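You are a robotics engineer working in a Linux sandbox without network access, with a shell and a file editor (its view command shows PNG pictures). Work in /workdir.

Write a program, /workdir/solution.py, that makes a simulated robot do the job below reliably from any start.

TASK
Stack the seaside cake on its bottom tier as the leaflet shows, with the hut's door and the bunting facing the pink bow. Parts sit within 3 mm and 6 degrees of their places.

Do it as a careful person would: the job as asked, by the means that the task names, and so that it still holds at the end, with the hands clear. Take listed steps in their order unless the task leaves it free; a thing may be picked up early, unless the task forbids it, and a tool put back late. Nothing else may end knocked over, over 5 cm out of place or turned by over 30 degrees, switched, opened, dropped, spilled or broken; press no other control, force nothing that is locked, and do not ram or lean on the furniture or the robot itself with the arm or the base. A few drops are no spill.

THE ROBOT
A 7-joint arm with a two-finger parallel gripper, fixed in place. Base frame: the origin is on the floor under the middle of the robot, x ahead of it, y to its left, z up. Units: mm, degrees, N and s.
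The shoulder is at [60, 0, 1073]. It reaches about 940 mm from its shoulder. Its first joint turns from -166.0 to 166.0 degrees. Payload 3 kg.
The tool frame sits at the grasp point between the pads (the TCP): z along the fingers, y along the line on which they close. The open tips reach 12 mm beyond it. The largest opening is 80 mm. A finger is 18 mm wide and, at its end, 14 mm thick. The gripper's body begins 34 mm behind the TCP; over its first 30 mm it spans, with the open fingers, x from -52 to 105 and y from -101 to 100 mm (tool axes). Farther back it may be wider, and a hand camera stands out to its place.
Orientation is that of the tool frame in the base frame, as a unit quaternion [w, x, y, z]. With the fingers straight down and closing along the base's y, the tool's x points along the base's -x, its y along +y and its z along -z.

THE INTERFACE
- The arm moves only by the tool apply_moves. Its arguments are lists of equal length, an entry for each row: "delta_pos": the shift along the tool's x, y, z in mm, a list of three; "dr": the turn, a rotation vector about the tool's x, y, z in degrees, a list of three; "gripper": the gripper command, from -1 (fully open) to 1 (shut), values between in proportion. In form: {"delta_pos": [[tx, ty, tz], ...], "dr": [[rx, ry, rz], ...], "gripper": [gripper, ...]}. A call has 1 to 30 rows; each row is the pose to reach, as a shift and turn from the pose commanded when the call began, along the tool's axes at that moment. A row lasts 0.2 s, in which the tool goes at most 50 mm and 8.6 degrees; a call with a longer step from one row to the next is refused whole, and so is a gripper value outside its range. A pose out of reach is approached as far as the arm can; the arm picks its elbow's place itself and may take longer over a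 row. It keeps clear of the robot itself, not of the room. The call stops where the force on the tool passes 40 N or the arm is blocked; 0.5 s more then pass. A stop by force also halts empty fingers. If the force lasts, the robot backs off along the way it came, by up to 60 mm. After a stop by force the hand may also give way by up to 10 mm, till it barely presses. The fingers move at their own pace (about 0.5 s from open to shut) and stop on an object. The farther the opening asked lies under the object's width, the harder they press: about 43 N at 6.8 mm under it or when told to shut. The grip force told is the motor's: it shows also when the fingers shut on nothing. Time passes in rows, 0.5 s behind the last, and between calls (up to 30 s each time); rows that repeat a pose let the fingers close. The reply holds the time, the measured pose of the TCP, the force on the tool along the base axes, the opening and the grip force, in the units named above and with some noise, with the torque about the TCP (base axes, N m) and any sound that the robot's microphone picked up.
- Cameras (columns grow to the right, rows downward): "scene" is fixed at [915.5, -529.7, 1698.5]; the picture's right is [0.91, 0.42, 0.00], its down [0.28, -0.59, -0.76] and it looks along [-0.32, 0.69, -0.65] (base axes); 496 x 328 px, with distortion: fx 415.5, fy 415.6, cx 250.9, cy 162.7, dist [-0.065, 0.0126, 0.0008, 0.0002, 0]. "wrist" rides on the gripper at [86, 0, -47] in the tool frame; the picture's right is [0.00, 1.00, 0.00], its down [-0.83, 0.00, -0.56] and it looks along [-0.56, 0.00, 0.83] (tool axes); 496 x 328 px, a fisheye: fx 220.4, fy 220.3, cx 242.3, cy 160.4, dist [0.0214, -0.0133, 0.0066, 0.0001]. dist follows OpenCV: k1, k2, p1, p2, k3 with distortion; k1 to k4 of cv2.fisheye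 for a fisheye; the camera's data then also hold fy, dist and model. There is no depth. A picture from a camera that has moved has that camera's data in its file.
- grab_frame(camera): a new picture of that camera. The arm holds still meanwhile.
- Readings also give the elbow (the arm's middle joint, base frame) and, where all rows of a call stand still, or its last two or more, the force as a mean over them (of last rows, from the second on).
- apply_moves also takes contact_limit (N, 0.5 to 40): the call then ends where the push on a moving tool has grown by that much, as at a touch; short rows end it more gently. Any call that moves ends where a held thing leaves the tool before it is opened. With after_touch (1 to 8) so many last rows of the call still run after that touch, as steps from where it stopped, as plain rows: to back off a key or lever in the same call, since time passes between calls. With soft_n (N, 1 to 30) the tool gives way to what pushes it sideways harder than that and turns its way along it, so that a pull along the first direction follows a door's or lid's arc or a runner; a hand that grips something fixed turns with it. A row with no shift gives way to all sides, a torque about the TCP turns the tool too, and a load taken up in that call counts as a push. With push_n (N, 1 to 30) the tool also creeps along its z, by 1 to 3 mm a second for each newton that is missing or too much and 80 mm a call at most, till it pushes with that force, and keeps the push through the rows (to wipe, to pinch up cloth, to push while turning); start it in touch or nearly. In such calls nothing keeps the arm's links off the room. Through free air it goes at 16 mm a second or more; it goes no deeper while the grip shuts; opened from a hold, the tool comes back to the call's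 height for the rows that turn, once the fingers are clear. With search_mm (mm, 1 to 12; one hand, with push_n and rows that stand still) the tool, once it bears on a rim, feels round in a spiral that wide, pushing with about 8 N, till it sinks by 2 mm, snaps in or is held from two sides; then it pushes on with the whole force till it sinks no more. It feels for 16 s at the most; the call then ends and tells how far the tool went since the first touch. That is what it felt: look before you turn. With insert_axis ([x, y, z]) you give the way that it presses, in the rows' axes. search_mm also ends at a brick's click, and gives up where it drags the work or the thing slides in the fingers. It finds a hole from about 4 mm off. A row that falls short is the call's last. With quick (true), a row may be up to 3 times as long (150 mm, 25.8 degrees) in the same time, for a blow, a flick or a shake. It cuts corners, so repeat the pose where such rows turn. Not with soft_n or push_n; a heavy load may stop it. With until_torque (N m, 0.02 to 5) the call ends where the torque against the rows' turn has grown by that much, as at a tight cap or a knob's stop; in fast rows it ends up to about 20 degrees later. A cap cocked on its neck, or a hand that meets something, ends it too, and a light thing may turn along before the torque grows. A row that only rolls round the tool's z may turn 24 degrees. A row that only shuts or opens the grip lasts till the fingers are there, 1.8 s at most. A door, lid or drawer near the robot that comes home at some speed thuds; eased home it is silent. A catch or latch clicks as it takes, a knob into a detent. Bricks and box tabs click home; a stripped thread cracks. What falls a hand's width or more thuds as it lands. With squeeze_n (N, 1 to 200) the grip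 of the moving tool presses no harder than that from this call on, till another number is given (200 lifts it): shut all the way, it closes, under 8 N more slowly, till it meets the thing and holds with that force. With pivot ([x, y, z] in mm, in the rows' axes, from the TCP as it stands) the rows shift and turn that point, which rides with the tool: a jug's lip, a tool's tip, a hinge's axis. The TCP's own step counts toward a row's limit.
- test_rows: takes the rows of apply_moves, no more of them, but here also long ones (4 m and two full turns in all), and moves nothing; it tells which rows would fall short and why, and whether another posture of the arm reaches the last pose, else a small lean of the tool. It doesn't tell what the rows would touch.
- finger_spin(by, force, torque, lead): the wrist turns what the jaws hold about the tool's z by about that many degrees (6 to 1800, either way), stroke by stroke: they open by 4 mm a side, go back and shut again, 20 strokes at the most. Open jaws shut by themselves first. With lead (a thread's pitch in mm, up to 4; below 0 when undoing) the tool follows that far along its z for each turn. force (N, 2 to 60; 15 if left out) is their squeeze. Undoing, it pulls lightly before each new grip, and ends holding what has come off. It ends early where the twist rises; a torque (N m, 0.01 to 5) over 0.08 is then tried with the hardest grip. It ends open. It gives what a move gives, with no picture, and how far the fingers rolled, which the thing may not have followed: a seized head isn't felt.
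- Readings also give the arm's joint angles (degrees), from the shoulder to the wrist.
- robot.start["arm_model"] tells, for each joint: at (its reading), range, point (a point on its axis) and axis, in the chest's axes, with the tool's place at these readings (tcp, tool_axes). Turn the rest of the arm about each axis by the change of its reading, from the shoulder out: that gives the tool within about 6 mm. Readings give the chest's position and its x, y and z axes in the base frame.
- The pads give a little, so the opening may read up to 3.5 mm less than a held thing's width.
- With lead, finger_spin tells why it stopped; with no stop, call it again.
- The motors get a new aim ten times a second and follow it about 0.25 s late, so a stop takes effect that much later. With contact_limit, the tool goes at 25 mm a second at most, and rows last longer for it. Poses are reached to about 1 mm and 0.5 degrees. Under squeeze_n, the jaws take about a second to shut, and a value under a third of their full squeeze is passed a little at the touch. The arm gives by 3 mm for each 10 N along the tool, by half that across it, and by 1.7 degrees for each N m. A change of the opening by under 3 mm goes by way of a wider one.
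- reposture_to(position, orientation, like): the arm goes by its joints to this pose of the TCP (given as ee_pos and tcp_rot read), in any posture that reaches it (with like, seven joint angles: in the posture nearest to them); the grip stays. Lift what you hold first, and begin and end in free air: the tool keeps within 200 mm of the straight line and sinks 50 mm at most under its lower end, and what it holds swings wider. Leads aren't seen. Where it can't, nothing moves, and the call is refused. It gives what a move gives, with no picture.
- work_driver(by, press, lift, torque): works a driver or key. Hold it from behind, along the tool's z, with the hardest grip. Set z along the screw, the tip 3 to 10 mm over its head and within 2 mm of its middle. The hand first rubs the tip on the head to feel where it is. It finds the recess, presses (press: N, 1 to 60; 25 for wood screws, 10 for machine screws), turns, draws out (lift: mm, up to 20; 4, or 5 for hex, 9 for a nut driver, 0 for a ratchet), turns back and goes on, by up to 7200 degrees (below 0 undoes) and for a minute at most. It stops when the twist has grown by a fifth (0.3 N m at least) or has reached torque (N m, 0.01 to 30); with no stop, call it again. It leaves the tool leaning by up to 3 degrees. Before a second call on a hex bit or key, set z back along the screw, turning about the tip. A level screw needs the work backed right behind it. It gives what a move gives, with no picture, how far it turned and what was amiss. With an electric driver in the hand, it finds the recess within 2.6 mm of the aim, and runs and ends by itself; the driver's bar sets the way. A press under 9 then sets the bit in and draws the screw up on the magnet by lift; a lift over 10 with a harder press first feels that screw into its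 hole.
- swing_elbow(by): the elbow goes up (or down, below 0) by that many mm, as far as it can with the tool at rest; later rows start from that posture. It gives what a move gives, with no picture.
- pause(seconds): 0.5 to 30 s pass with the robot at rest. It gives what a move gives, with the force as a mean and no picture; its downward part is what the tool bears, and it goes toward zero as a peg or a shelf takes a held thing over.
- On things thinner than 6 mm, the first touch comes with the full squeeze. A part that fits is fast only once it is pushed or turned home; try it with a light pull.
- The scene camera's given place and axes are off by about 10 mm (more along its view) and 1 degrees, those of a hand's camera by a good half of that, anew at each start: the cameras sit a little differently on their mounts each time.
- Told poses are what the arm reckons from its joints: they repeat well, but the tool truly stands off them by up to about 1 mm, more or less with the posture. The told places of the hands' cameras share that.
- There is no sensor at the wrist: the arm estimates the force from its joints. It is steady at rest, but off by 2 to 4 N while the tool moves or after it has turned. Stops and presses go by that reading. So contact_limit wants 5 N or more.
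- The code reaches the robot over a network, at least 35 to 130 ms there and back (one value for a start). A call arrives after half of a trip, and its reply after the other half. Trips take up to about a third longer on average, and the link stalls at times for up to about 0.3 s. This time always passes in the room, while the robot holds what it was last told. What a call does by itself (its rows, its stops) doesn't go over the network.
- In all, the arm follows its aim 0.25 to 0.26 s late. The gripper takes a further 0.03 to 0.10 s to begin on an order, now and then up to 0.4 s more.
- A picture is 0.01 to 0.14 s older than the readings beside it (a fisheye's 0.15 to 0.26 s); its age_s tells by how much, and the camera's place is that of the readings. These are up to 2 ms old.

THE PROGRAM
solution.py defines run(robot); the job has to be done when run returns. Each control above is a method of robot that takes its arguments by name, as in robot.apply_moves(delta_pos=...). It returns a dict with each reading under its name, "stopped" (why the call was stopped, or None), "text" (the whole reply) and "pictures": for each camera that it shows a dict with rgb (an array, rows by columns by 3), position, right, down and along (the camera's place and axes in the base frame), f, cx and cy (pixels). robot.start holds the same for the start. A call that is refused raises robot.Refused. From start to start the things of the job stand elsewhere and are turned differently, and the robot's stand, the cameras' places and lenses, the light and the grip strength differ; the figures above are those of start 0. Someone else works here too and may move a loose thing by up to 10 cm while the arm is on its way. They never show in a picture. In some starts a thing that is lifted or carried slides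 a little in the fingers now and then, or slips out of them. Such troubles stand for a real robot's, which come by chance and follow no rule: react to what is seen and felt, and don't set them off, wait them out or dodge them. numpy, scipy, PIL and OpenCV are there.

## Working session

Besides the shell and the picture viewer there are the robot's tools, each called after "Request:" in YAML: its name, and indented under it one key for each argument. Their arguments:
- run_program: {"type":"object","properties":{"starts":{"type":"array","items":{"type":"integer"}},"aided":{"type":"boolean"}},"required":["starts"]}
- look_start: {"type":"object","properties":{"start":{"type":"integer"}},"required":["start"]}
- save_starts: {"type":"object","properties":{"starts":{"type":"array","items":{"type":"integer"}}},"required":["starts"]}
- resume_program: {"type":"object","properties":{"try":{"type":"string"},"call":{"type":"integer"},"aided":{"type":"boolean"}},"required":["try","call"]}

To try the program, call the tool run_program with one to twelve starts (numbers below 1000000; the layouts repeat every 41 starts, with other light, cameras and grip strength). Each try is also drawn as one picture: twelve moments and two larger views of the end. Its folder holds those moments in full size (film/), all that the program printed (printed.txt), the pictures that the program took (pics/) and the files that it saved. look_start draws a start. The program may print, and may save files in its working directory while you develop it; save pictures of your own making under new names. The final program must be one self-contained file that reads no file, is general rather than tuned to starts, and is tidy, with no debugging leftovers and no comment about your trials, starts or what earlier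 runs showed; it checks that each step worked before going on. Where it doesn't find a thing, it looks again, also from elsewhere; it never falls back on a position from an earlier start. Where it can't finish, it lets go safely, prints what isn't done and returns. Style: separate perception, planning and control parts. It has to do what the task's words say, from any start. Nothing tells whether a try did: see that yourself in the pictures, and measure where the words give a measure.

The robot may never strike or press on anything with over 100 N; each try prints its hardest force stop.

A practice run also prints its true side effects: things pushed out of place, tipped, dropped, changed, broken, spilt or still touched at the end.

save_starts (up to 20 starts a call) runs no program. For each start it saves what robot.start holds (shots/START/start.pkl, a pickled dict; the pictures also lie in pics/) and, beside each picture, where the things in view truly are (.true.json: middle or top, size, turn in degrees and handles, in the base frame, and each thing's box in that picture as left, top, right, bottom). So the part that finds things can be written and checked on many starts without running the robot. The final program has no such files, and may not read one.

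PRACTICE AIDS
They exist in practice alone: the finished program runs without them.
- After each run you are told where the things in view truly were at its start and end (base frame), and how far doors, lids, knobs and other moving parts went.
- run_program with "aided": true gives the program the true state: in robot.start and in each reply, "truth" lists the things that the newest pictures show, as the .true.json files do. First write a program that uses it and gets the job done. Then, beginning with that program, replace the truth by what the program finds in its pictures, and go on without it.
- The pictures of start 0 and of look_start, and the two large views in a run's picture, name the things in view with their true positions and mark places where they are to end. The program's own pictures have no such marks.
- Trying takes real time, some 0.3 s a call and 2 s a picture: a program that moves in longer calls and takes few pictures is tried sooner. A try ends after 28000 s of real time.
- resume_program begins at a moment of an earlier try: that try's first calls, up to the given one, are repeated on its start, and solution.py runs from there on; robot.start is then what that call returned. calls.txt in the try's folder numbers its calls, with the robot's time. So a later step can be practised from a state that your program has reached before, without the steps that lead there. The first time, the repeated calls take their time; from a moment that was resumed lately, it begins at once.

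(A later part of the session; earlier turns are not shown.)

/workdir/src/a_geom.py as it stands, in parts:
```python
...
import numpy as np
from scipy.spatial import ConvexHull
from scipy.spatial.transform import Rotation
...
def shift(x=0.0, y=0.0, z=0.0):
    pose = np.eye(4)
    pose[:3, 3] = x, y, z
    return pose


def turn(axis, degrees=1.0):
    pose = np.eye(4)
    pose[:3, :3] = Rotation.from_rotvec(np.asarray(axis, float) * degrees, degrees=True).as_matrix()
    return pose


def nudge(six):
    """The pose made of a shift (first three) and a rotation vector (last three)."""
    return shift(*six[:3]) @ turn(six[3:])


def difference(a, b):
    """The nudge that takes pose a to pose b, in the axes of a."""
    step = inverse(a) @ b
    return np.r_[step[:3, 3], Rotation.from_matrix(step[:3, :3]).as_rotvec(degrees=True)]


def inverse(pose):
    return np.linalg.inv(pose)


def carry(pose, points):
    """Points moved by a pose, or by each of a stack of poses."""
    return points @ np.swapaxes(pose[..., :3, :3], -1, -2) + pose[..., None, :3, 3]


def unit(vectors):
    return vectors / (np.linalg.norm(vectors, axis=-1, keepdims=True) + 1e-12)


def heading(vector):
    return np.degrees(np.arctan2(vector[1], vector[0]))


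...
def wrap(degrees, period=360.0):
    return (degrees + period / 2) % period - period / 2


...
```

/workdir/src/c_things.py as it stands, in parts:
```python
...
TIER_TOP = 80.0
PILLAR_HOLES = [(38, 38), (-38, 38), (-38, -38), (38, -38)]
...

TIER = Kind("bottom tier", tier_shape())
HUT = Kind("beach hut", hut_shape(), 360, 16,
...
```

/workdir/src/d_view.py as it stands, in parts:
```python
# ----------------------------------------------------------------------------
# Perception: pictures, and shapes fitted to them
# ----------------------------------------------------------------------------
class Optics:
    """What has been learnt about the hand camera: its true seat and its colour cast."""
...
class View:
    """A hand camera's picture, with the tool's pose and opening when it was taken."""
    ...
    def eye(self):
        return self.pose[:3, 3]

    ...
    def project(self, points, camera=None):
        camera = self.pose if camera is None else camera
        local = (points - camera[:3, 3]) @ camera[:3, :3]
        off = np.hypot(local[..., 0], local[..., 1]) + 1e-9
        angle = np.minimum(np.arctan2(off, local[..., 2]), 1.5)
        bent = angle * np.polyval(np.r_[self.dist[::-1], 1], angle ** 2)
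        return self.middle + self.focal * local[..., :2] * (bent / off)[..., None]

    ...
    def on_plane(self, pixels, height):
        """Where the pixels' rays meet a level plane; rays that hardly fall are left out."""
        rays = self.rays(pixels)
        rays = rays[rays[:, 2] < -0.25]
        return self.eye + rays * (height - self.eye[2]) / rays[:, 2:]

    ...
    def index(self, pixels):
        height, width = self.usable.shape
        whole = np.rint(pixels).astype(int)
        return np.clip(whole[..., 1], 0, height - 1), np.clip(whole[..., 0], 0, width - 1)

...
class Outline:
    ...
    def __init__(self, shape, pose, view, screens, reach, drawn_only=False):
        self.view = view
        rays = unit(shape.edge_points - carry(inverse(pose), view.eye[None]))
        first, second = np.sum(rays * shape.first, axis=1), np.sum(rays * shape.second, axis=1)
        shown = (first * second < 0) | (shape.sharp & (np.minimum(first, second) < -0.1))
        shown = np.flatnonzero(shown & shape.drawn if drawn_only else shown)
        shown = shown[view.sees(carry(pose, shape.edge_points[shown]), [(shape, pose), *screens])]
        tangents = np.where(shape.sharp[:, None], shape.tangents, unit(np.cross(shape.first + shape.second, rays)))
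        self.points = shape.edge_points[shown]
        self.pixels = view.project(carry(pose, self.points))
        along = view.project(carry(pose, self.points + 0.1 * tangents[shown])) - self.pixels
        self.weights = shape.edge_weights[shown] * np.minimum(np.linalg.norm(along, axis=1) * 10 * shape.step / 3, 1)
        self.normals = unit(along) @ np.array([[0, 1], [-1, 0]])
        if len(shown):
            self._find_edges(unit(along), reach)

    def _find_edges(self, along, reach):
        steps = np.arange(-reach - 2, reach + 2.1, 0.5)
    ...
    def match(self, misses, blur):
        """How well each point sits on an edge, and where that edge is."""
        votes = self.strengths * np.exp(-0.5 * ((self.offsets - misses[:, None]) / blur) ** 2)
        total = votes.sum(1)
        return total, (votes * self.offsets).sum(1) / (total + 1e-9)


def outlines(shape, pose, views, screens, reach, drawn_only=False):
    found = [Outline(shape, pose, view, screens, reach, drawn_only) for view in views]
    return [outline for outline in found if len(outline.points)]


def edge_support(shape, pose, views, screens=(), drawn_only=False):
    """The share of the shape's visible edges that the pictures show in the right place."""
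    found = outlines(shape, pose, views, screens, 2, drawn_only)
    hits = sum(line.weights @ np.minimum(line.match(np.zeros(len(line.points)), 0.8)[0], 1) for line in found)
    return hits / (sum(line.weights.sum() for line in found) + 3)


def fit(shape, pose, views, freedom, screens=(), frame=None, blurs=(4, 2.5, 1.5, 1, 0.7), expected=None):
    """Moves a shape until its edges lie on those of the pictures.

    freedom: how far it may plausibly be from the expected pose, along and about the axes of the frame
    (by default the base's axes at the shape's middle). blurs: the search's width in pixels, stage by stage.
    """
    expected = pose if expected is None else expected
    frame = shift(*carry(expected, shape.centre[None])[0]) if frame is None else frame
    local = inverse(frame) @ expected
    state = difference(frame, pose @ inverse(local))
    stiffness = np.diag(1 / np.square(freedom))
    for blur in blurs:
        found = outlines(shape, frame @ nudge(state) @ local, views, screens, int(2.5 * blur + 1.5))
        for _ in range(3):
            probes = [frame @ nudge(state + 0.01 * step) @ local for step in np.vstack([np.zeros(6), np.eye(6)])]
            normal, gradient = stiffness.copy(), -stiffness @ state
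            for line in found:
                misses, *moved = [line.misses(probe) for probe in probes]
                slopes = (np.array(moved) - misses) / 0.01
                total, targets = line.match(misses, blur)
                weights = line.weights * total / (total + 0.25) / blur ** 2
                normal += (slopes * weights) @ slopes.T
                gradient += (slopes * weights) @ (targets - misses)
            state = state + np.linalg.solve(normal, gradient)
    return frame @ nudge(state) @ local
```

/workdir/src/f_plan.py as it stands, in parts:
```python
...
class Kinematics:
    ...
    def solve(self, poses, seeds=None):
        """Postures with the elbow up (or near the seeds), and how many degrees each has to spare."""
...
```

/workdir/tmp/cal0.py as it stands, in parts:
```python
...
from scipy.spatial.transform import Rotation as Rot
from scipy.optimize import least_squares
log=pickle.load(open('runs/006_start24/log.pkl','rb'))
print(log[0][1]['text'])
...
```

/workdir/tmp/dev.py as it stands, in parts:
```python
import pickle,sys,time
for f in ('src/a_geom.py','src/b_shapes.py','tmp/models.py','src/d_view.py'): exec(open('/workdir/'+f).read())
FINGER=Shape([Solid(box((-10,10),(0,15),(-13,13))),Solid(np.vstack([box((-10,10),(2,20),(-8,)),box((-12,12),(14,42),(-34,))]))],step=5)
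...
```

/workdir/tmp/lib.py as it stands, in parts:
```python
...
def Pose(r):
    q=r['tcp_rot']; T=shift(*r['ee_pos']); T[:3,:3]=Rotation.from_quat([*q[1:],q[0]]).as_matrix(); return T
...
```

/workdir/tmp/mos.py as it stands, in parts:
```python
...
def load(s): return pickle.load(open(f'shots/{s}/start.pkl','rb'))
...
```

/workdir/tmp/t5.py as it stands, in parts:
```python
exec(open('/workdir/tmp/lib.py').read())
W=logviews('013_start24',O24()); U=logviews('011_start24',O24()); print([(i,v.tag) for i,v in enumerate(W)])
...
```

View /workdir/tmp/s.png

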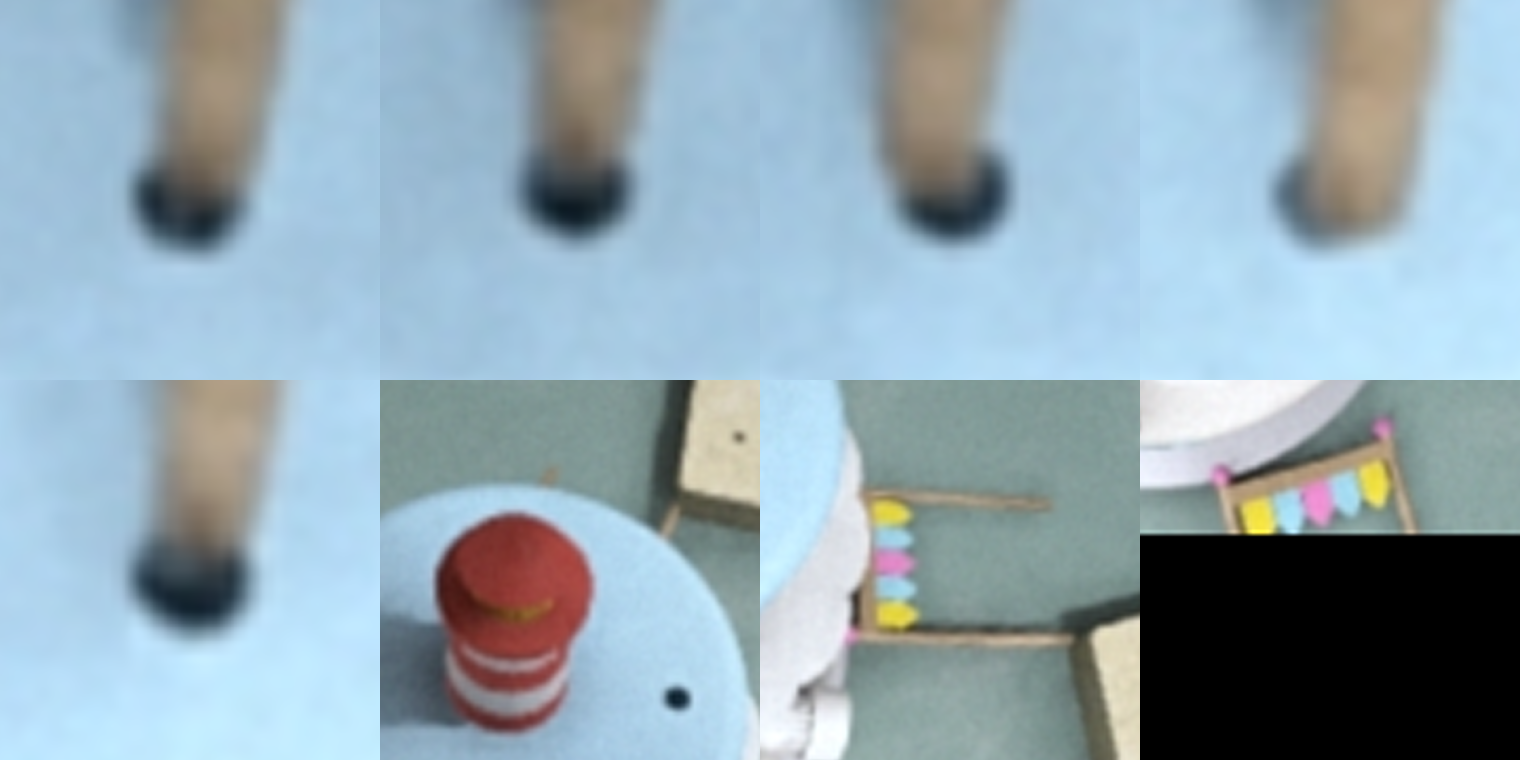

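```bash
cd /workdir; python3 - <<'EOF'
s=open('src/a_geom.py').read()
s=s.replace("from scipy.spatial import ConvexHull","from scipy.optimize import least_squares\nfrom scipy.spatial import ConvexHull")
open('src/a_geom.py','w').write(s)
s=open('src/d_view.py').read()
s=s.replace('''        self.normals = unit(along) @ np.array([[0, 1], [-1, 0]])
''','''        self.normals = unit(along) @ np.array([[0, 1], [-1, 0]])
        facing = shape.first * np.abs(second)[:, None] + shape.second * np.abs(first)[:, None]
        outside = view.project(carry(pose, self.points + 0.1 * facing[shown])) - self.pixels
        self.outwards = np.sign(np.sum(outside * self.normals, axis=1)) * (first * second < 0)[shown]
''')
a=s.index("    state = difference(frame, pose @ inverse(local))")
s=s[:a]+'''    state = np.r_[difference(frame, pose @ inverse(local)), 0]
    stiffness = np.diag(1 / np.square([*freedom, 0.3]))  # the last unknown: how much the blur swells the outline
    for blur in blurs:
        found = outlines(shape, frame @ nudge(state[:6]) @ local, views, screens, int(2.5 * blur + 1.5))
        for _ in range(3):
            probes = [frame @ nudge(state[:6] + 0.01 * step) @ local for step in np.vstack([np.zeros(6), np.eye(6)])]
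            normal, gradient = stiffness.copy(), -stiffness @ state
            for line in found:
                misses, *moved = [line.misses(probe) for probe in probes]
                slopes = np.vstack([(np.array(moved) - misses) / 0.01, line.outwards])
                misses = misses + state[6] * line.outwards
                total, targets = line.match(misses, blur)
                weights = line.weights * total / (total + 0.25) / max(1.0, blur / 2) ** 2
                normal += (slopes * weights) @ slopes.T
                gradient += (slopes * weights) @ (targets - misses)
            state = state + np.linalg.solve(normal, gradient)
    return frame @ nudge(state[:6]) @ local
'''
open('src/d_view.py','w').write(s)
EOF
cat > src/e_search.py <<'EOF'


def tier_from_holes(view):
    """The bottom tier's pose, but for quarter turns, from its four holes round a fifth; None if it isn't shown."""
    grey = view.tones[..., 0]
    dark = (grey < 0.68 * cv2.morphologyEx(grey, cv2.MORPH_CLOSE, np.ones((35, 35)))) & (view.usable > 0)
    _, _, stats, middles = cv2.connectedComponentsWithStats(dark.astype(np.uint8))
    width, height, area = stats[:, 2:].T
    spots = view.on_plane(middles[(area >= 4) & (area < 900) & (area > 0.45 * width * height)], view.eye[2] - 1)
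    spots = (spots - view.eye) @ (1, 1j, 0)
    spread, found = np.hypot(*PILLAR_HOLES[0]), []
    for centre, corner in itertools.permutations(spots, 2):
        arm = corner - centre
        if 100 < spread / abs(arm) < 650 and 0 <= np.angle(arm) < 1.7:
            gaps = np.abs(centre + arm * 1j ** np.arange(4)[:, None] - spots)
            if gaps.min(1).max() < 0.15 * abs(arm):
                corners = spots[gaps.argmin(1)]
                centre, arm = corners.mean(), np.mean(corners / 1j ** np.arange(4))
                top = view.eye + np.array([centre.real, centre.imag, -1]) * spread / abs(arm)
                pose = shift(*top - TIER_TOP * Z) @ turn(Z, np.angle(arm, deg=True) - 45)
                pose = fit(TIER.shape, pose, [view], (5, 5, 10, 2, 2, 3), blurs=(2.5, 1.5, 1, 0.7))
                found.append((edge_support(TIER.shape, pose, [view]), pose))
    support, pose = max(found, key=lambda pair: pair[0], default=(0, None))
    return pose if support > 0.45 else None


def calibrate(views, sightings):
    """Finds the camera's true seat from sightings of the tier; returns the tier's pose and the scatter in pixels."""
    holes = np.array([(x, y, TIER_TOP) for x, y in [(0, 0), *PILLAR_HOLES]])
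    first = shift(*sightings[0][:3, 3]) @ turn(Z, heading(sightings[0][:3, 0]))
    pixels = [view.project(carry(nearest_turn(pose, first, 90), holes)) for view, pose in zip(views, sightings)]

    def tier_at(state):
        return first @ shift(*state[6:9]) @ turn(Z, state[9])

    def misses(state):
        points = carry(tier_at(state), holes)
        rows = [view.project(points, view.told @ nudge(state[:6])) - seen for view, seen in zip(views, pixels)]
        return np.r_[np.ravel(rows), 0.3 * state[:6] / (6, 6, 10, 0.6, 0.6, 0.6)]

    result = least_squares(misses, np.zeros(10), loss="soft_l1", f_scale=0.5)
    views[0].optics.correction = nudge(result.x[:6])
    return tier_at(result.x), result.fun[:-6].std()
EOF
cat >> src/a_geom.py <<'EOF'


def nearest_turn(pose, like, period):
    """The pose, turned about its own z by whole periods so that it points most nearly like another."""
    spin = heading(pose[:3, :3].T @ like[:3, 0])
    return pose @ turn(Z, spin - wrap(spin, period))
EOF
cat > tmp/t6.py <<'EOF'
exec(open('/workdir/tmp/lib.py').read())
for n in range(40):
    s=pickle.load(open(f'shots/{n}/start.pkl','rb')); O=Optics(); v=View(s['pictures']['wrist'],Pose(s),80,O)
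    tr=[t for t in json.load(open(glob.glob(f'shots/{n}/pics/*scene.true.json')[0]))['things'] if t['name']=='bottom tier'][0]
    t0=time.time(); p=tier_from_holes(v); px=v.project(np.array([*tr['centre'][:2],820.]))
    print(n,s['ee_pos'],px.round(),None if p is None else ((p[:3,3]-[*tr['centre'][:2],740]).round(),round(wrap(heading(p[:3,0])-tr['yaw'],90),1),round(edge_support(TIER.shape,p,[v]),2)),round(time.time()-t0,2))
EOF
python3 tmp/t6.py
```

```text
0 [390.6, -15.5, 1096.6] [428. 137.] (array([-13.,  -0.,   5.]), np.float64(0.8), np.float64(0.85)) 0.11
1 [443.3, 16.6, 1038.3] [393. 185.] (array([-7., -4.,  9.]), np.float64(0.4), np.float64(0.73)) 0.13
2 [81.8, 528.8, 1030.0] [264. 225.] (array([-5.,  1., 15.]), np.float64(0.4), np.float64(0.89)) 0.16
3 [370.4, 419.4, 1019.5] [382. -16.] None 0.01
4 [170.8, 359.2, 1065.0] [228. 243.] (array([5., 6., 3.]), np.float64(-0.2), np.float64(0.84)) 0.11
5 [131.0, 532.1, 1069.4] [170. 253.] None 0.01
6 [169.2, 474.4, 1068.7] [224. 184.] (array([-7., -0., -2.]), np.float64(0.7), np.float64(0.79)) 0.13
7 [407.1, 237.9, 1113.2] [208. 183.] (array([  7., -10.,  -2.]), np.float64(-1.1), np.float64(0.8)) 0.1
8 [399.5, 94.7, 1074.8] [339. 152.] (array([-7.,  1.,  6.]), np.float64(-0.2), np.float64(0.86)) 0.14
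9 [426.7, 230.6, 1057.7] [327. 175.] (array([-9., -3., -2.]), np.float64(-0.4), np.float64(0.85)) 0.09
10 [449.6, 57.0, 1105.1] [328. 128.] (array([-0.,  0., 16.]), np.float64(-0.6), np.float64(0.83)) 0.14
11 [198.8, 391.4, 1101.4] [204. 251.] (array([-3., -8., -6.]), np.float64(-0.4), np.float64(0.84)) 0.08
12 [163.6, 386.0, 1095.5] [322. 191.] (array([-7., -0.,  0.]), np.float64(0.1), np.float64(0.78)) 0.09
13 [-130.4, 542.3, 1041.4] [276. 263.] None 0.01
14 [442.0, 330.6, 1105.0] [414. -37.] None 0.0
15 [476.6, 90.6, 1054.4] [404. 126.] (array([-0., -7.,  2.]), np.float64(-0.1), np.float64(0.91)) 0.09
16 [355.6, 432.5, 1085.1] [178. 148.] (array([  7.,  -3., -10.]), np.float64(-0.1), np.float64(0.9)) 0.15
17 [472.0, 48.7, 1026.8] [406. 144.] (array([-11.,   2.,   6.]), np.float64(-0.2), np.float64(0.91)) 0.18
18 [449.6, 86.8, 1020.4] [388. 199.] (array([-15.,  -8.,   8.]), np.float64(-0.3), np.float64(0.75)) 0.1
19 [240.1, 419.6, 1068.7] [149. 184.] (array([ 12.,   8., -12.]), np.float64(0.0), np.float64(0.73)) 0.12
20 [-23.0, 558.4, 1019.4] [264. 238.] (array([-7.,  2.,  1.]), np.float64(0.1), np.float64(0.84)) 0.09
21 [498.6, -71.7, 1063.1] [467. 102.] None 0.0
22 [429.6, 180.9, 1094.3] [314. 151.] (array([ 7., -1., -2.]), np.float64(-0.3), np.float64(0.83)) 0.09
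23 [7.0, 419.1, 1109.1] [327. 187.] (array([0., 1., 1.]), np.float64(0.5), np.float64(0.84)) 0.09
24 [309.8, 432.2, 1105.5] [210. 183.] (array([ -7., -11.,  10.]), np.float64(-0.0), np.float64(0.78)) 0.17
25 [-118.3, 470.5, 1063.5] [324. 240.] None 0.0
26 [179.3, 438.9, 1033.4] [214. 269.] (array([ 1., -2., -1.]), np.float64(0.4), np.float64(0.85)) 0.09
27 [-126.1, 496.3, 1027.0] [284. 254.] (array([-3., -2., -4.]), np.float64(0.8), np.float64(0.81)) 0.1
28 [201.3, 343.8, 1080.0] [424. 114.] (array([ 2., -1., -5.]), np.float64(-0.4), np.float64(0.86)) 0.11
29 [92.3, 389.9, 1009.9] [322. 186.] (array([ 2., 10., -5.]), np.float64(0.9), np.float64(0.76)) 0.09
30 [-12.3, 485.5, 1065.1] [271. 200.] (array([ 1., -5.,  1.]), np.float64(-0.6), np.float64(0.85)) 0.14
31 [399.8, 170.4, 1090.2] [310. 215.] (array([-7.,  1.,  8.]), np.float64(-0.2), np.float64(0.83)) 0.08
32 [399.9, -63.9, 1059.4] [431. 179.] (array([ 8., -8., -0.]), np.float64(-0.3), np.float64(0.84)) 0.1
33 [164.9, 374.5, 1053.3] [244. 255.] (array([-5., -3.,  4.]), np.float64(-0.0), np.float64(0.9)) 0.07
34 [184.3, 355.7, 1042.3] [430.  92.] (array([-9.,  2., 10.]), np.float64(0.6), np.float64(0.73)) 0.07
35 [-125.9, 538.7, 1050.8] [247. 268.] None 0.02
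36 [177.2, 434.1, 1017.2] [170. 263.] None 0.01
37 [522.4, -48.3, 1111.1] [417.  86.] (array([-4., -2.,  4.]), np.float64(0.1), np.float64(0.83)) 0.22
38 [360.5, 176.3, 1108.8] [470.  53.] None 0.01
39 [321.7, 458.4, 1063.1] [204. 185.] (array([-6.,  2.,  0.]), np.float64(0.3), np.float64(0.93)) 0.17
```

```bash
cd /workdir; ls -la . src tmp runs; wc -l src/*.py tmp/*.py
```

```text
.:
total 76
drwxr-xr-x  8 agent agent  4096 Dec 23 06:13 .
drwxr-xr-x 22 root  root   4096 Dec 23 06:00 ..
drwxr-xr-x  2 agent agent  4096 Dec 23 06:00 pics
drwxr-xr-x 15 agent agent  4096 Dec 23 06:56 runs
drwxr-xr-x 42 agent agent  4096 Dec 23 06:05 shots
-rw-r--r--  1 agent agent 42843 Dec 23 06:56 solution.py
drwxr-xr-x  2 agent agent  4096 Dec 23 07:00 src
drwxr-xr-x  3 agent agent  4096 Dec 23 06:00 start0
drwxr-xr-x  2 agent agent  4096 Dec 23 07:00 tmp

runs:
total 60
drwxr-xr-x 15 agent agent 4096 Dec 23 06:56 .
drwxr-xr-x  8 agent agent 4096 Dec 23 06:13 ..
drwxr-xr-x  3 agent agent 4096 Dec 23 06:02 002_start1
drwxr-xr-x  4 agent agent 4096 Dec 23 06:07 004_start24
drwxr-xr-x  4 agent agent 4096 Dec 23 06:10 005_start24
drwxr-xr-x  4 agent agent 4096 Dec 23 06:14 006_start24
drwxr-xr-x  4 agent agent 4096 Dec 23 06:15 007_start24
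drwxr-xr-x  4 agent agent 4096 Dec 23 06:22 008_start24
drwxr-xr-x  4 agent agent 4096 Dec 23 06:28 009_start24
drwxr-xr-x  4 agent agent 4096 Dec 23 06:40 010_start24
drwxr-xr-x  4 agent agent 4096 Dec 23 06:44 011_start24
drwxr-xr-x  4 agent agent 4096 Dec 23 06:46 012_start24
drwxr-xr-x  4 agent agent 4096 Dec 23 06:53 013_start24
drwxr-xr-x  4 agent agent 4096 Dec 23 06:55 014_start24
drwxr-xr-x  4 agent agent 4096 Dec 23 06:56 015_start24

src:
total 60
drwxr-xr-x 2 agent agent  4096 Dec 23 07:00 .
drwxr-xr-x 8 agent agent  4096 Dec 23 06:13 ..
-rw-r--r-- 1 agent agent  2137 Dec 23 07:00 a_geom.py
-rw-r--r-- 1 agent agent  6320 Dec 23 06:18 b_shapes.py
-rw-r--r-- 1 agent agent  6137 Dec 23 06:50 c_things.py
-rw-r--r-- 1 agent agent  9861 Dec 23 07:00 d_view.py
-rw-r--r-- 1 agent agent  2475 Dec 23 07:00 e_search.py
-rw-r--r-- 1 agent agent 10019 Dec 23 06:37 f_plan.py
-rw-r--r-- 1 agent agent  2859 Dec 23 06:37 g_arm.py

tmp:
total 16560
drwxr-xr-x 2 agent agent    4096 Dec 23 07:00 .
drwxr-xr-x 8 agent agent    4096 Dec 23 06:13 ..
-rw-r--r-- 1 agent agent   26616 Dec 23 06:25 base3.py
-rw-r--r-- 1 agent agent    1650 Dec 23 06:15 cal0.py
-rw-r--r-- 1 agent agent     990 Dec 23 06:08 cam.py
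-rw-r--r-- 1 agent agent    3752 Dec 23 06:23 dev.py
-rw-r--r-- 1 agent agent    1515 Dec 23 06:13 ex2.py
-rw-r--r-- 1 agent agent    2473 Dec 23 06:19 ex3.py
-rw-r--r-- 1 agent agent    1582 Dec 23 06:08 explore_base.py
-rw-r--r-- 1 agent agent    1540 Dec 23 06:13 kin.py
-rw-r--r-- 1 agent agent     725 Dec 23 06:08 leaf.py
-rw-r--r-- 1 agent agent    1830 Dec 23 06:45 lib.py
-rw-r--r-- 1 agent agent 2872303 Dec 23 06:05 m_scene_a.png
-rw-r--r-- 1 agent agent 2908638 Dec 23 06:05 m_scene_b.png
-rw-r--r-- 1 agent agent 2738357 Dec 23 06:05 m_wrist_a.png
-rw-r--r-- 1 agent agent 2878279 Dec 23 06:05 m_wrist_b.png
-rw-r--r-- 1 agent agent    1930 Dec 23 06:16 meas.py
-rw-r--r-- 1 agent agent    3528 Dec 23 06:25 models.py
-rw-r--r-- 1 agent agent     447 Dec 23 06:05 mos.py
-rw-r--r-- 1 agent agent  776222 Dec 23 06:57 s.png
-rw-r--r-- 1 agent agent 3127811 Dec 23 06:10 s2.png
-rw-r--r-- 1 agent agent 1486381 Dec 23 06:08 s3.png
-rw-r--r-- 1 agent agent     417 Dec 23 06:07 sheet.py
-rw-r--r-- 1 agent agent    1067 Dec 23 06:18 t1.py
-rw-r--r-- 1 agent agent    1137 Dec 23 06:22 t2.py
-rw-r--r-- 1 agent agent    1530 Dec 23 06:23 t3.py
-rw-r--r-- 1 agent agent     579 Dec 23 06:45 t4.py
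-rw-r--r-- 1 agent agent     522 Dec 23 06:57 t5.py
-rw-r--r-- 1 agent agent     601 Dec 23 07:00 t6.py
-rw-r--r-- 1 agent agent     775 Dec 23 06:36 t_ik.py
-rw-r--r-- 1 agent agent    1222 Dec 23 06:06 tab.py
-rw-r--r-- 1 agent agent     511 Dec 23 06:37 x4.py
-rw-r--r-- 1 agent agent    1638 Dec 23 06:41 x5.py
-rw-r--r-- 1 agent agent     503 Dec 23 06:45 x6.py
-rw-r--r-- 1 agent agent    1536 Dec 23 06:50 x7.py
-rw-r--r-- 1 agent agent     527 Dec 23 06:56 x8.py
-rw-r--r-- 1 agent agent    5748 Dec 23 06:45 x_base.py
-rw-r--r-- 1 agent agent     611 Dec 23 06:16 z.py
    74 src/a_geom.py
   130 src/b_shapes.py
   132 src/c_things.py
   183 src/d_view.py
    43 src/e_search.py
   181 src/f_plan.py
    66 src/g_arm.py
   501 tmp/base3.py
    31 tmp/cal0.py
    19 tmp/cam.py
    58 tmp/dev.py
    25 tmp/ex2.py
    34 tmp/ex3.py
    33 tmp/explore_base.py
    31 tmp/kin.py
    11 tmp/leaf.py
    31 tmp/lib.py
    28 tmp/meas.py
    37 tmp/models.py
     9 tmp/mos.py
     6 tmp/sheet.py
    13 tmp/t1.py
    14 tmp/t2.py
    19 tmp/t3.py
     8 tmp/t4.py
     9 tmp/t5.py
     6 tmp/t6.py
    12 tmp/t_ik.py
    18 tmp/tab.py
     6 tmp/x4.py
    26 tmp/x5.py
     6 tmp/x6.py
    22 tmp/x7.py
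     7 tmp/x8.py
    70 tmp/x_base.py
     9 tmp/z.py
  1908 total
```

```bash
cd /workdir; cat src/a_geom.py src/b_shapes.py src/c_things.py
```

```text
import itertools
from dataclasses import dataclass, field

import cv2
import numpy as np
from scipy.optimize import least_squares
from scipy.spatial import ConvexHull
from scipy.spatial.transform import Rotation

# ----------------------------------------------------------------------------
# Geometry (poses are 4 x 4 matrices; mm and degrees)
# ----------------------------------------------------------------------------

X, Y, Z = np.eye(3)


def shift(x=0.0, y=0.0, z=0.0):
    pose = np.eye(4)
    pose[:3, 3] = x, y, z
    return pose


def turn(axis, degrees=1.0):
    pose = np.eye(4)
    pose[:3, :3] = Rotation.from_rotvec(np.asarray(axis, float) * degrees, degrees=True).as_matrix()
    return pose


def nudge(six):
    """The pose made of a shift (first three) and a rotation vector (last three)."""
    return shift(*six[:3]) @ turn(six[3:])


def difference(a, b):
    """The nudge that takes pose a to pose b, in the axes of a."""
    step = inverse(a) @ b
    return np.r_[step[:3, 3], Rotation.from_matrix(step[:3, :3]).as_rotvec(degrees=True)]


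def inverse(pose):
    return np.linalg.inv(pose)


def carry(pose, points):
    """Points moved by a pose, or by each of a stack of poses."""
    return points @ np.swapaxes(pose[..., :3, :3], -1, -2) + pose[..., None, :3, 3]


def unit(vectors):
    return vectors / (np.linalg.norm(vectors, axis=-1, keepdims=True) + 1e-12)


def heading(vector):
    return np.degrees(np.arctan2(vector[1], vector[0]))


def angle_between(a, b):
    return np.degrees(np.arccos(np.clip(np.sum(unit(a) * unit(b), axis=-1), -1, 1)))


def wrap(degrees, period=360.0):
    return (degrees + period / 2) % period - period / 2


def tool_pose(position, azimuth, lean=0.0):
    """Fingers pointing down, leant towards the azimuth; the camera rides on the opposite side."""
    return shift(*position) @ turn(Z, azimuth) @ turn(Y, 180 - lean)



def nearest_turn(pose, like, period):
    """The pose, turned about its own z by whole periods so that it points most nearly like another."""
    spin = heading(pose[:3, :3].T @ like[:3, 0])
    return pose @ turn(Z, spin - wrap(spin, period))

# ----------------------------------------------------------------------------
# Shapes: every thing is a union of convex solids, with marks drawn on them
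# ----------------------------------------------------------------------------

# log(red / green) and log(blue / green) in white light, and their spread
COLOURS = {
    "white": (0.0, 0.0, 0.045), "table": (-0.21, -0.06, 0.06), "sky": (-0.2, 0.12, 0.06),
    "lime": (-0.27, -0.8, 0.17), "pink": (0.5, 0.36, 0.17), "blue": (-0.55, 0.18, 0.14),
    "red": (0.85, -0.1, 0.22), "yellow": (0.12, -1.05, 0.22), "wood": (0.23, -0.3, 0.1),
    "foam": (0.04, -0.19, 0.06),
}
COLOUR_INDEX = {name: i for i, name in enumerate(COLOURS)}


def circle(radius, centre, sides=32, u=X, v=Y):
    angles = np.linspace(0, 2 * np.pi, sides, endpoint=False)[:, None]
    return np.asarray(centre) + radius * (np.cos(angles) * u + np.sin(angles) * v)


def lathe(profile, x=0.0, y=0.0, sides=32):
    """Corners of an upright turned solid with this (radius, height) profile."""
    return np.vstack([circle(radius, (x, y, z), sides) for radius, z in profile])


def box(xs, ys, zs):
    return np.array(list(itertools.product(xs, ys, zs)), float)


def prism(outline, ys):
    """Corners of an (x, z) outline drawn out along y."""
    return np.array([(x, y, z) for x, z in outline for y in ys], float)


def sphere(radius, centre, longitudes=range(0, 360, 30), rings=7):
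    down, around = np.meshgrid(np.linspace(0, np.pi, rings), np.radians(list(longitudes)))
    rays = np.stack([np.sin(down) * np.cos(around), np.sin(down) * np.sin(around), np.cos(down)], -1)
    return np.asarray(centre) + radius * rays.reshape(-1, 3)


class Solid:
    def __init__(self, corners, colour="white", weight=1.0):
        """The weight is how much the solid's edges count when it is fitted to a picture."""
        self.hull = ConvexHull(corners)
        self.planes = np.unique(self.hull.equations.round(5) + 0.0, axis=0)
        self.corners = corners[self.hull.vertices]
        self.centre = (self.corners.min(0) + self.corners.max(0)) / 2
        self.radius = np.linalg.norm(self.corners - self.centre, axis=1).max()
        self.colour, self.weight = COLOUR_INDEX[colour], weight

    def edges(self):
        """Each edge's ends and the normals of the two faces that meet in it."""
        normals = self.hull.equations[:, :3]
        for i, (triangle, neighbours) in enumerate(zip(self.hull.simplices, self.hull.neighbors)):
            for k, j in enumerate(neighbours):
                if j > i and normals[i] @ normals[j] < 0.99999:
                    yield *self.hull.points[np.delete(triangle, k)], normals[i], normals[j], self.weight

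    def distance(self, points):
        """A lower bound of the distance to the solid, negative inside."""
        return (points @ self.planes[:, :3].T + self.planes[:, 3]).max(-1)

    def blocks(self, eye, points):
        """Whether the solid lies between the eye and each point."""
        start = self.planes[:, :3] @ eye + self.planes[:, 3] + 0.15
        slope = (points - eye) @ self.planes[:, :3].T + 1e-9
        crossing = -start / slope
        enter = np.where(slope < 0, crossing, 0).max(1)
        leave = np.where(slope > 0, crossing, 1).min(1)
        return np.maximum(enter, 0) < np.minimum(leave, 1)


@dataclass
class Mark:
    """A closed line on a face: the rim of a hole, or a painted patch."""
    outline: np.ndarray
    normal: np.ndarray
    weight: float = 1.0
    colour: str = ""

    def edges(self):
        for a, b in zip(self.outline, np.roll(self.outline, -1, axis=0)):
            yield a, b, self.normal, self.normal, self.weight


class Shape:
    """Solids and marks, sampled along their edges and over their surface."""

    def __init__(self, solids, marks=(), step=1.5):
        self.solids, self.marks, self.step = solids, marks, step
        self.corners = np.vstack([solid.corners for solid in solids])
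        self.corners = self.corners[ConvexHull(self.corners).vertices]
        self.centre = (self.corners.min(0) + self.corners.max(0)) / 2
        self.radius = np.linalg.norm(self.corners - self.centre, axis=1).max()
        self._sample_edges()
        self._sample_surface()

    def distance(self, points):
        return np.min([solid.distance(points) for solid in self.solids], axis=0)

    def _sample_edges(self):
        rows = []
        for source in [*self.solids, *self.marks]:
            for a, b, first, second, weight in source.edges():
                length = np.linalg.norm(b - a)
                count = max(1, round(length / self.step))
                rows += [np.r_[a + (b - a) * (k + 0.5) / count, unit(b - a), first, second,
                               weight * length / count / self.step, isinstance(source, Mark)] for k in range(count)]
        rows = np.array(rows)
        rows = rows[(self.distance(rows[:, :3]) > -0.15) & (rows[:, 12] > 0)]
        self.edge_points, self.tangents, self.first, self.second = np.split(rows[:, :12], 4, axis=1)
        self.edge_weights, self.drawn = rows[:, 12], rows[:, 13] > 0
        self.sharp = self.drawn | (np.sum(self.first * self.second, axis=1) < 0.8)

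    def _sample_surface(self, count=400):
        random = np.random.default_rng(0)
        faces = np.vstack([solid.hull.points[solid.hull.simplices] for solid in self.solids])
        normals = np.vstack([solid.hull.equations[:, :3] for solid in self.solids])
        colours = np.concatenate([[solid.colour] * len(solid.hull.simplices) for solid in self.solids])
        areas = np.linalg.norm(np.cross(faces[:, 1] - faces[:, 0], faces[:, 2] - faces[:, 0]), axis=1)
        picks = random.choice(len(faces), 4 * count, p=areas / areas.sum())
        points = np.einsum("nk,nkd->nd", random.dirichlet(np.ones(3), len(picks)), faces[picks])
        bare = np.flatnonzero(self.distance(points + 0.3 * normals[picks]) > 0.1)[:count]
        self.skin, self.skin_normals, self.skin_colours = points[bare], normals[picks[bare]], colours[picks[bare]]
        for mark in self.marks:
            if mark.colour:
                near = (self.skin > mark.outline.min(0) - 0.7 * np.abs(mark.normal)).all(1) \
                    & (self.skin < mark.outline.max(0) + 0.7 * np.abs(mark.normal)).all(1)
                self.skin_colours[near] = COLOUR_INDEX[mark.colour]



def upright_patch(xs, zs, y):
    return np.array([(xs[0], y, zs[0]), (xs[1], y, zs[0]), (xs[1], y, zs[1]), (xs[0], y, zs[1])], float)


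def cake(radius, bottom, top, fillet, sides):
    arc = [(radius - fillet * (1 - np.cos(a)), top - fillet * (1 - np.sin(a))) for a in np.radians([0, 30, 60, 90])]
    return lathe([(radius, bottom), *arc], sides=sides)


# Each thing has its origin under its middle and its front towards -y.
TIER_TOP = 80.0
PILLAR_HOLES = [(38, 38), (-38, 38), (-38, -38), (38, -38)]
BALL_HOLE = (69, 0)


def tier_shape():
    holes = [Mark(circle(9, (x, y, TIER_TOP)), Z, 3) for x, y in PILLAR_HOLES]
    holes.append(Mark(turn(Z, 45)[:3, :3].dot(circle(7.35, (0, 0, TIER_TOP), 4).T).T, Z, 3))
    holes.append(Mark(circle(3, (*BALL_HOLE, TIER_TOP), 16), Z, 6))
    return Shape([Solid(cake(90, 8, TIER_TOP, 5, 72), weight=0.3),
                  Solid(lathe([(109.5, 0), (109.5, 8)], sides=72), weight=0.3)], holes, step=2)


def hut_shape():
    solids = [Solid(prism([(-18, 16), (18, 16), (18, 50.9), (0, 66.8), (-18, 50.9)], (-16, 16)), "pink"),
              Solid(box((-4.7, 4.7), (-4.7, 4.7), (0, 16)))]
    marks = [Mark(upright_patch((-7.2, 7.2), (16, 42), -16.5), -Y, 1, "blue"),
             Mark(circle(4.2, (0, -16.5, 52.5), 16, X, Z), -Y, 1, "yellow")]
    for side in (-1, 1):
        roof = [(0, 70.5), (22.4 * side, 50.8), (20.6 * side, 48.7), (0, 66.8)]
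        solids.append(Solid(prism(roof, (-18.1, 18.1)), "lime"))
        marks.append(Mark(upright_patch((7.7 * side, 12.9 * side), (16, 50.9), -16), -Y, 0.5, "white"))
    return Shape(solids, marks)


def ball_shape():
    stripes = [Solid(sphere(14.1, (0, 0, 30.8), np.linspace(45 * k, 45 * k + 45, 4), 13), colour)
               for k, colour in enumerate(["red", "white", "yellow", "white"] * 2)]
    return Shape([*stripes, Solid(lathe([(1.6, 0), (2.6, 1.5), (2.6, 17.7)], sides=16))])


def pillar_shape():
    collar = [(9.6 + 3.5 * np.cos(a), 41.7 + 4.3 * np.sin(a)) for a in np.radians(np.arange(-90, 91, 22.5))]
    return Shape([Solid(lathe([(7.2, 0), (8.7, 2), (8.7, 37.4)])), Solid(lathe(collar, sides=24), weight=0.5),
                  Solid(lathe([(9.6, 46), (9.6, 104.4)]), weight=0.6), Solid(lathe([(12.5, 104.4), (12.5, 115.5)]))],
                 [Mark(circle(5.3, (0, 0, 115.5), 24), Z, 2)])


def plate_shape():
    angles = np.linspace(0, 2 * np.pi, 128, endpoint=False)[:, None]
    rim = circle(70.4 + 2.6 * np.abs(np.cos(8 * angles)), (0, 0, 0), 128)
    solids = [Solid(lathe([(70.4, 9), (70.4, 13.5)], sides=48), weight=0),
              Solid(lathe([(6, 13.5), (6, 42), (1.5, 47)], sides=24))]
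    solids += [Solid(lathe([(5, 0), (5, 9)], x, y, 12), weight=0) for x, y in PILLAR_HOLES]
    return Shape(solids, [Mark(rim + 13.5 * Z, Z), Mark(rim + 9 * Z, Z, 0.3)], step=2)


def top_tier_shape():
    tower = np.linspace((12, 62.2), (10.1, 96.3), 5)
    solids = [Solid(lathe(tower[k:k + 2], sides=24), "white" if k % 2 else "red") for k in range(4)]
    solids += [Solid(cake(50, 0, 62.2, 6, 48), "sky", 0.7), Solid(lathe([(13, 96.3), (13, 99.3)], sides=24), "red"),
               Solid(lathe([(7.2, 99.3), (7.2, 106.3)], sides=16), "yellow", 0.5),
               Solid(lathe([(9.1, 106.3), (0, 112)], sides=16), "red")]
    return Shape(solids, [Mark(circle(2.6, (x, 0, 62.2), 16), Z, 5) for x in (-34, 34)])


def arch_shape():
    solids = [Solid(box((-34, 34), (-2.25, 2.25), (92.4, 99.9)), "wood")]
    for x in (-34, 34):
        solids += [Solid(lathe([(2.4, 0), (2.4, 102)], x, sides=16), "wood"), Solid(sphere(4, (x, 0, 105.2)), "pink")]
    flag = np.array([(-5.65, 92.4), (5.65, 92.4), (5.65, 79.6), (0, 72.2), (-5.65, 79.6)])
    solids += [Solid(prism(flag + (x, 0), (-0.4, 0.4)), colour, 0.5)
               for x, colour in zip(range(-24, 25, 12), ["yellow", "blue", "pink", "blue", "yellow"])]
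    return Shape(solids)


FINGER = Shape([Solid(box((-10, 10), (0, 15), (-13, 13))),
                Solid(np.vstack([box((-10, 10), (2, 20), (-8,)), box((-12, 12), (14, 42), (-34,))]))], step=5)


@dataclass
class Grip:
    """The tool's pose in a part's frame, the part's width there, and how unwelcome that hold is."""
    pose: np.ndarray
    width: float
    cost: float


def grips(point, width, azimuths, leans, cost=0.0, short=0.0):
    """Holds round a point of a part; short keeps the fingers back by that much."""
    return [Grip(tool_pose(point, azimuth, lean) @ shift(z=-short), width, cost + abs(lean) / 10)
            for azimuth in azimuths for lean in leans]


ALL_ROUND = range(0, 360, 15)
ANY_LEAN = range(-90, 91, 6)


@dataclass(eq=False)
class Kind:
    """period: the turn about its z after which it fits its place again; peg: how deep it sinks into its place."""
    name: str
    shape: Shape
    period: float = 360.0
    peg: float = 0.0
    grips: list = field(default_factory=list)


TIER = Kind("bottom tier", tier_shape())
HUT = Kind("beach hut", hut_shape(), 360, 16,
           grips((0, 0, 42), 32, (0, 180), ANY_LEAN) + grips((0, 0, 50), 44.5, (90, 270), ANY_LEAN, cost=6))
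BALL = Kind("beach ball", ball_shape(), 15, 18, grips((0, 0, 30.8), 28, ALL_ROUND, ANY_LEAN, short=3.5))
PILLAR = Kind("cake pillar", pillar_shape(), 15, 38, grips((0, 0, 109), 25, ALL_ROUND, ANY_LEAN))
PLATE = Kind("separator plate", plate_shape(), 22.5, 9, grips((0, 0, 32), 12, ALL_ROUND, range(-36, 19, 6)))
TOP_TIER = Kind("top tier", top_tier_shape(), 180, 33.5, grips((0, 0, 83), 21.5, ALL_ROUND, range(-42, 25, 6)))
ARCH = Kind("bunting arch", arch_shape(), 360, 20, grips((0, 0, 97), 4, (0, 180), range(-30, 31, 6)))
FOAM = Kind("foam block", Shape([Solid(box((-75, 75), (-65, 65), (0, 24.5)), "foam")], step=4), 180)
RACK = Kind("pillar block", Shape([Solid(box((-58, 58), (-58, 58), (0, 30.5)), "wood")], step=4), 90)
LEAFLET = Kind("leaflet", Shape([Solid(prism([(-96.5, 0), (54, 265.5), (57, 264.5), (-92.5, 0)],
                                             (-210, 210))[:, [1, 0, 2]])], step=8))


@dataclass(eq=False)
class Thing:
    kind: Kind
    pose: np.ndarray

    @property
    def middle(self):
        return carry(self.pose, self.kind.shape.centre[None])[0]
```

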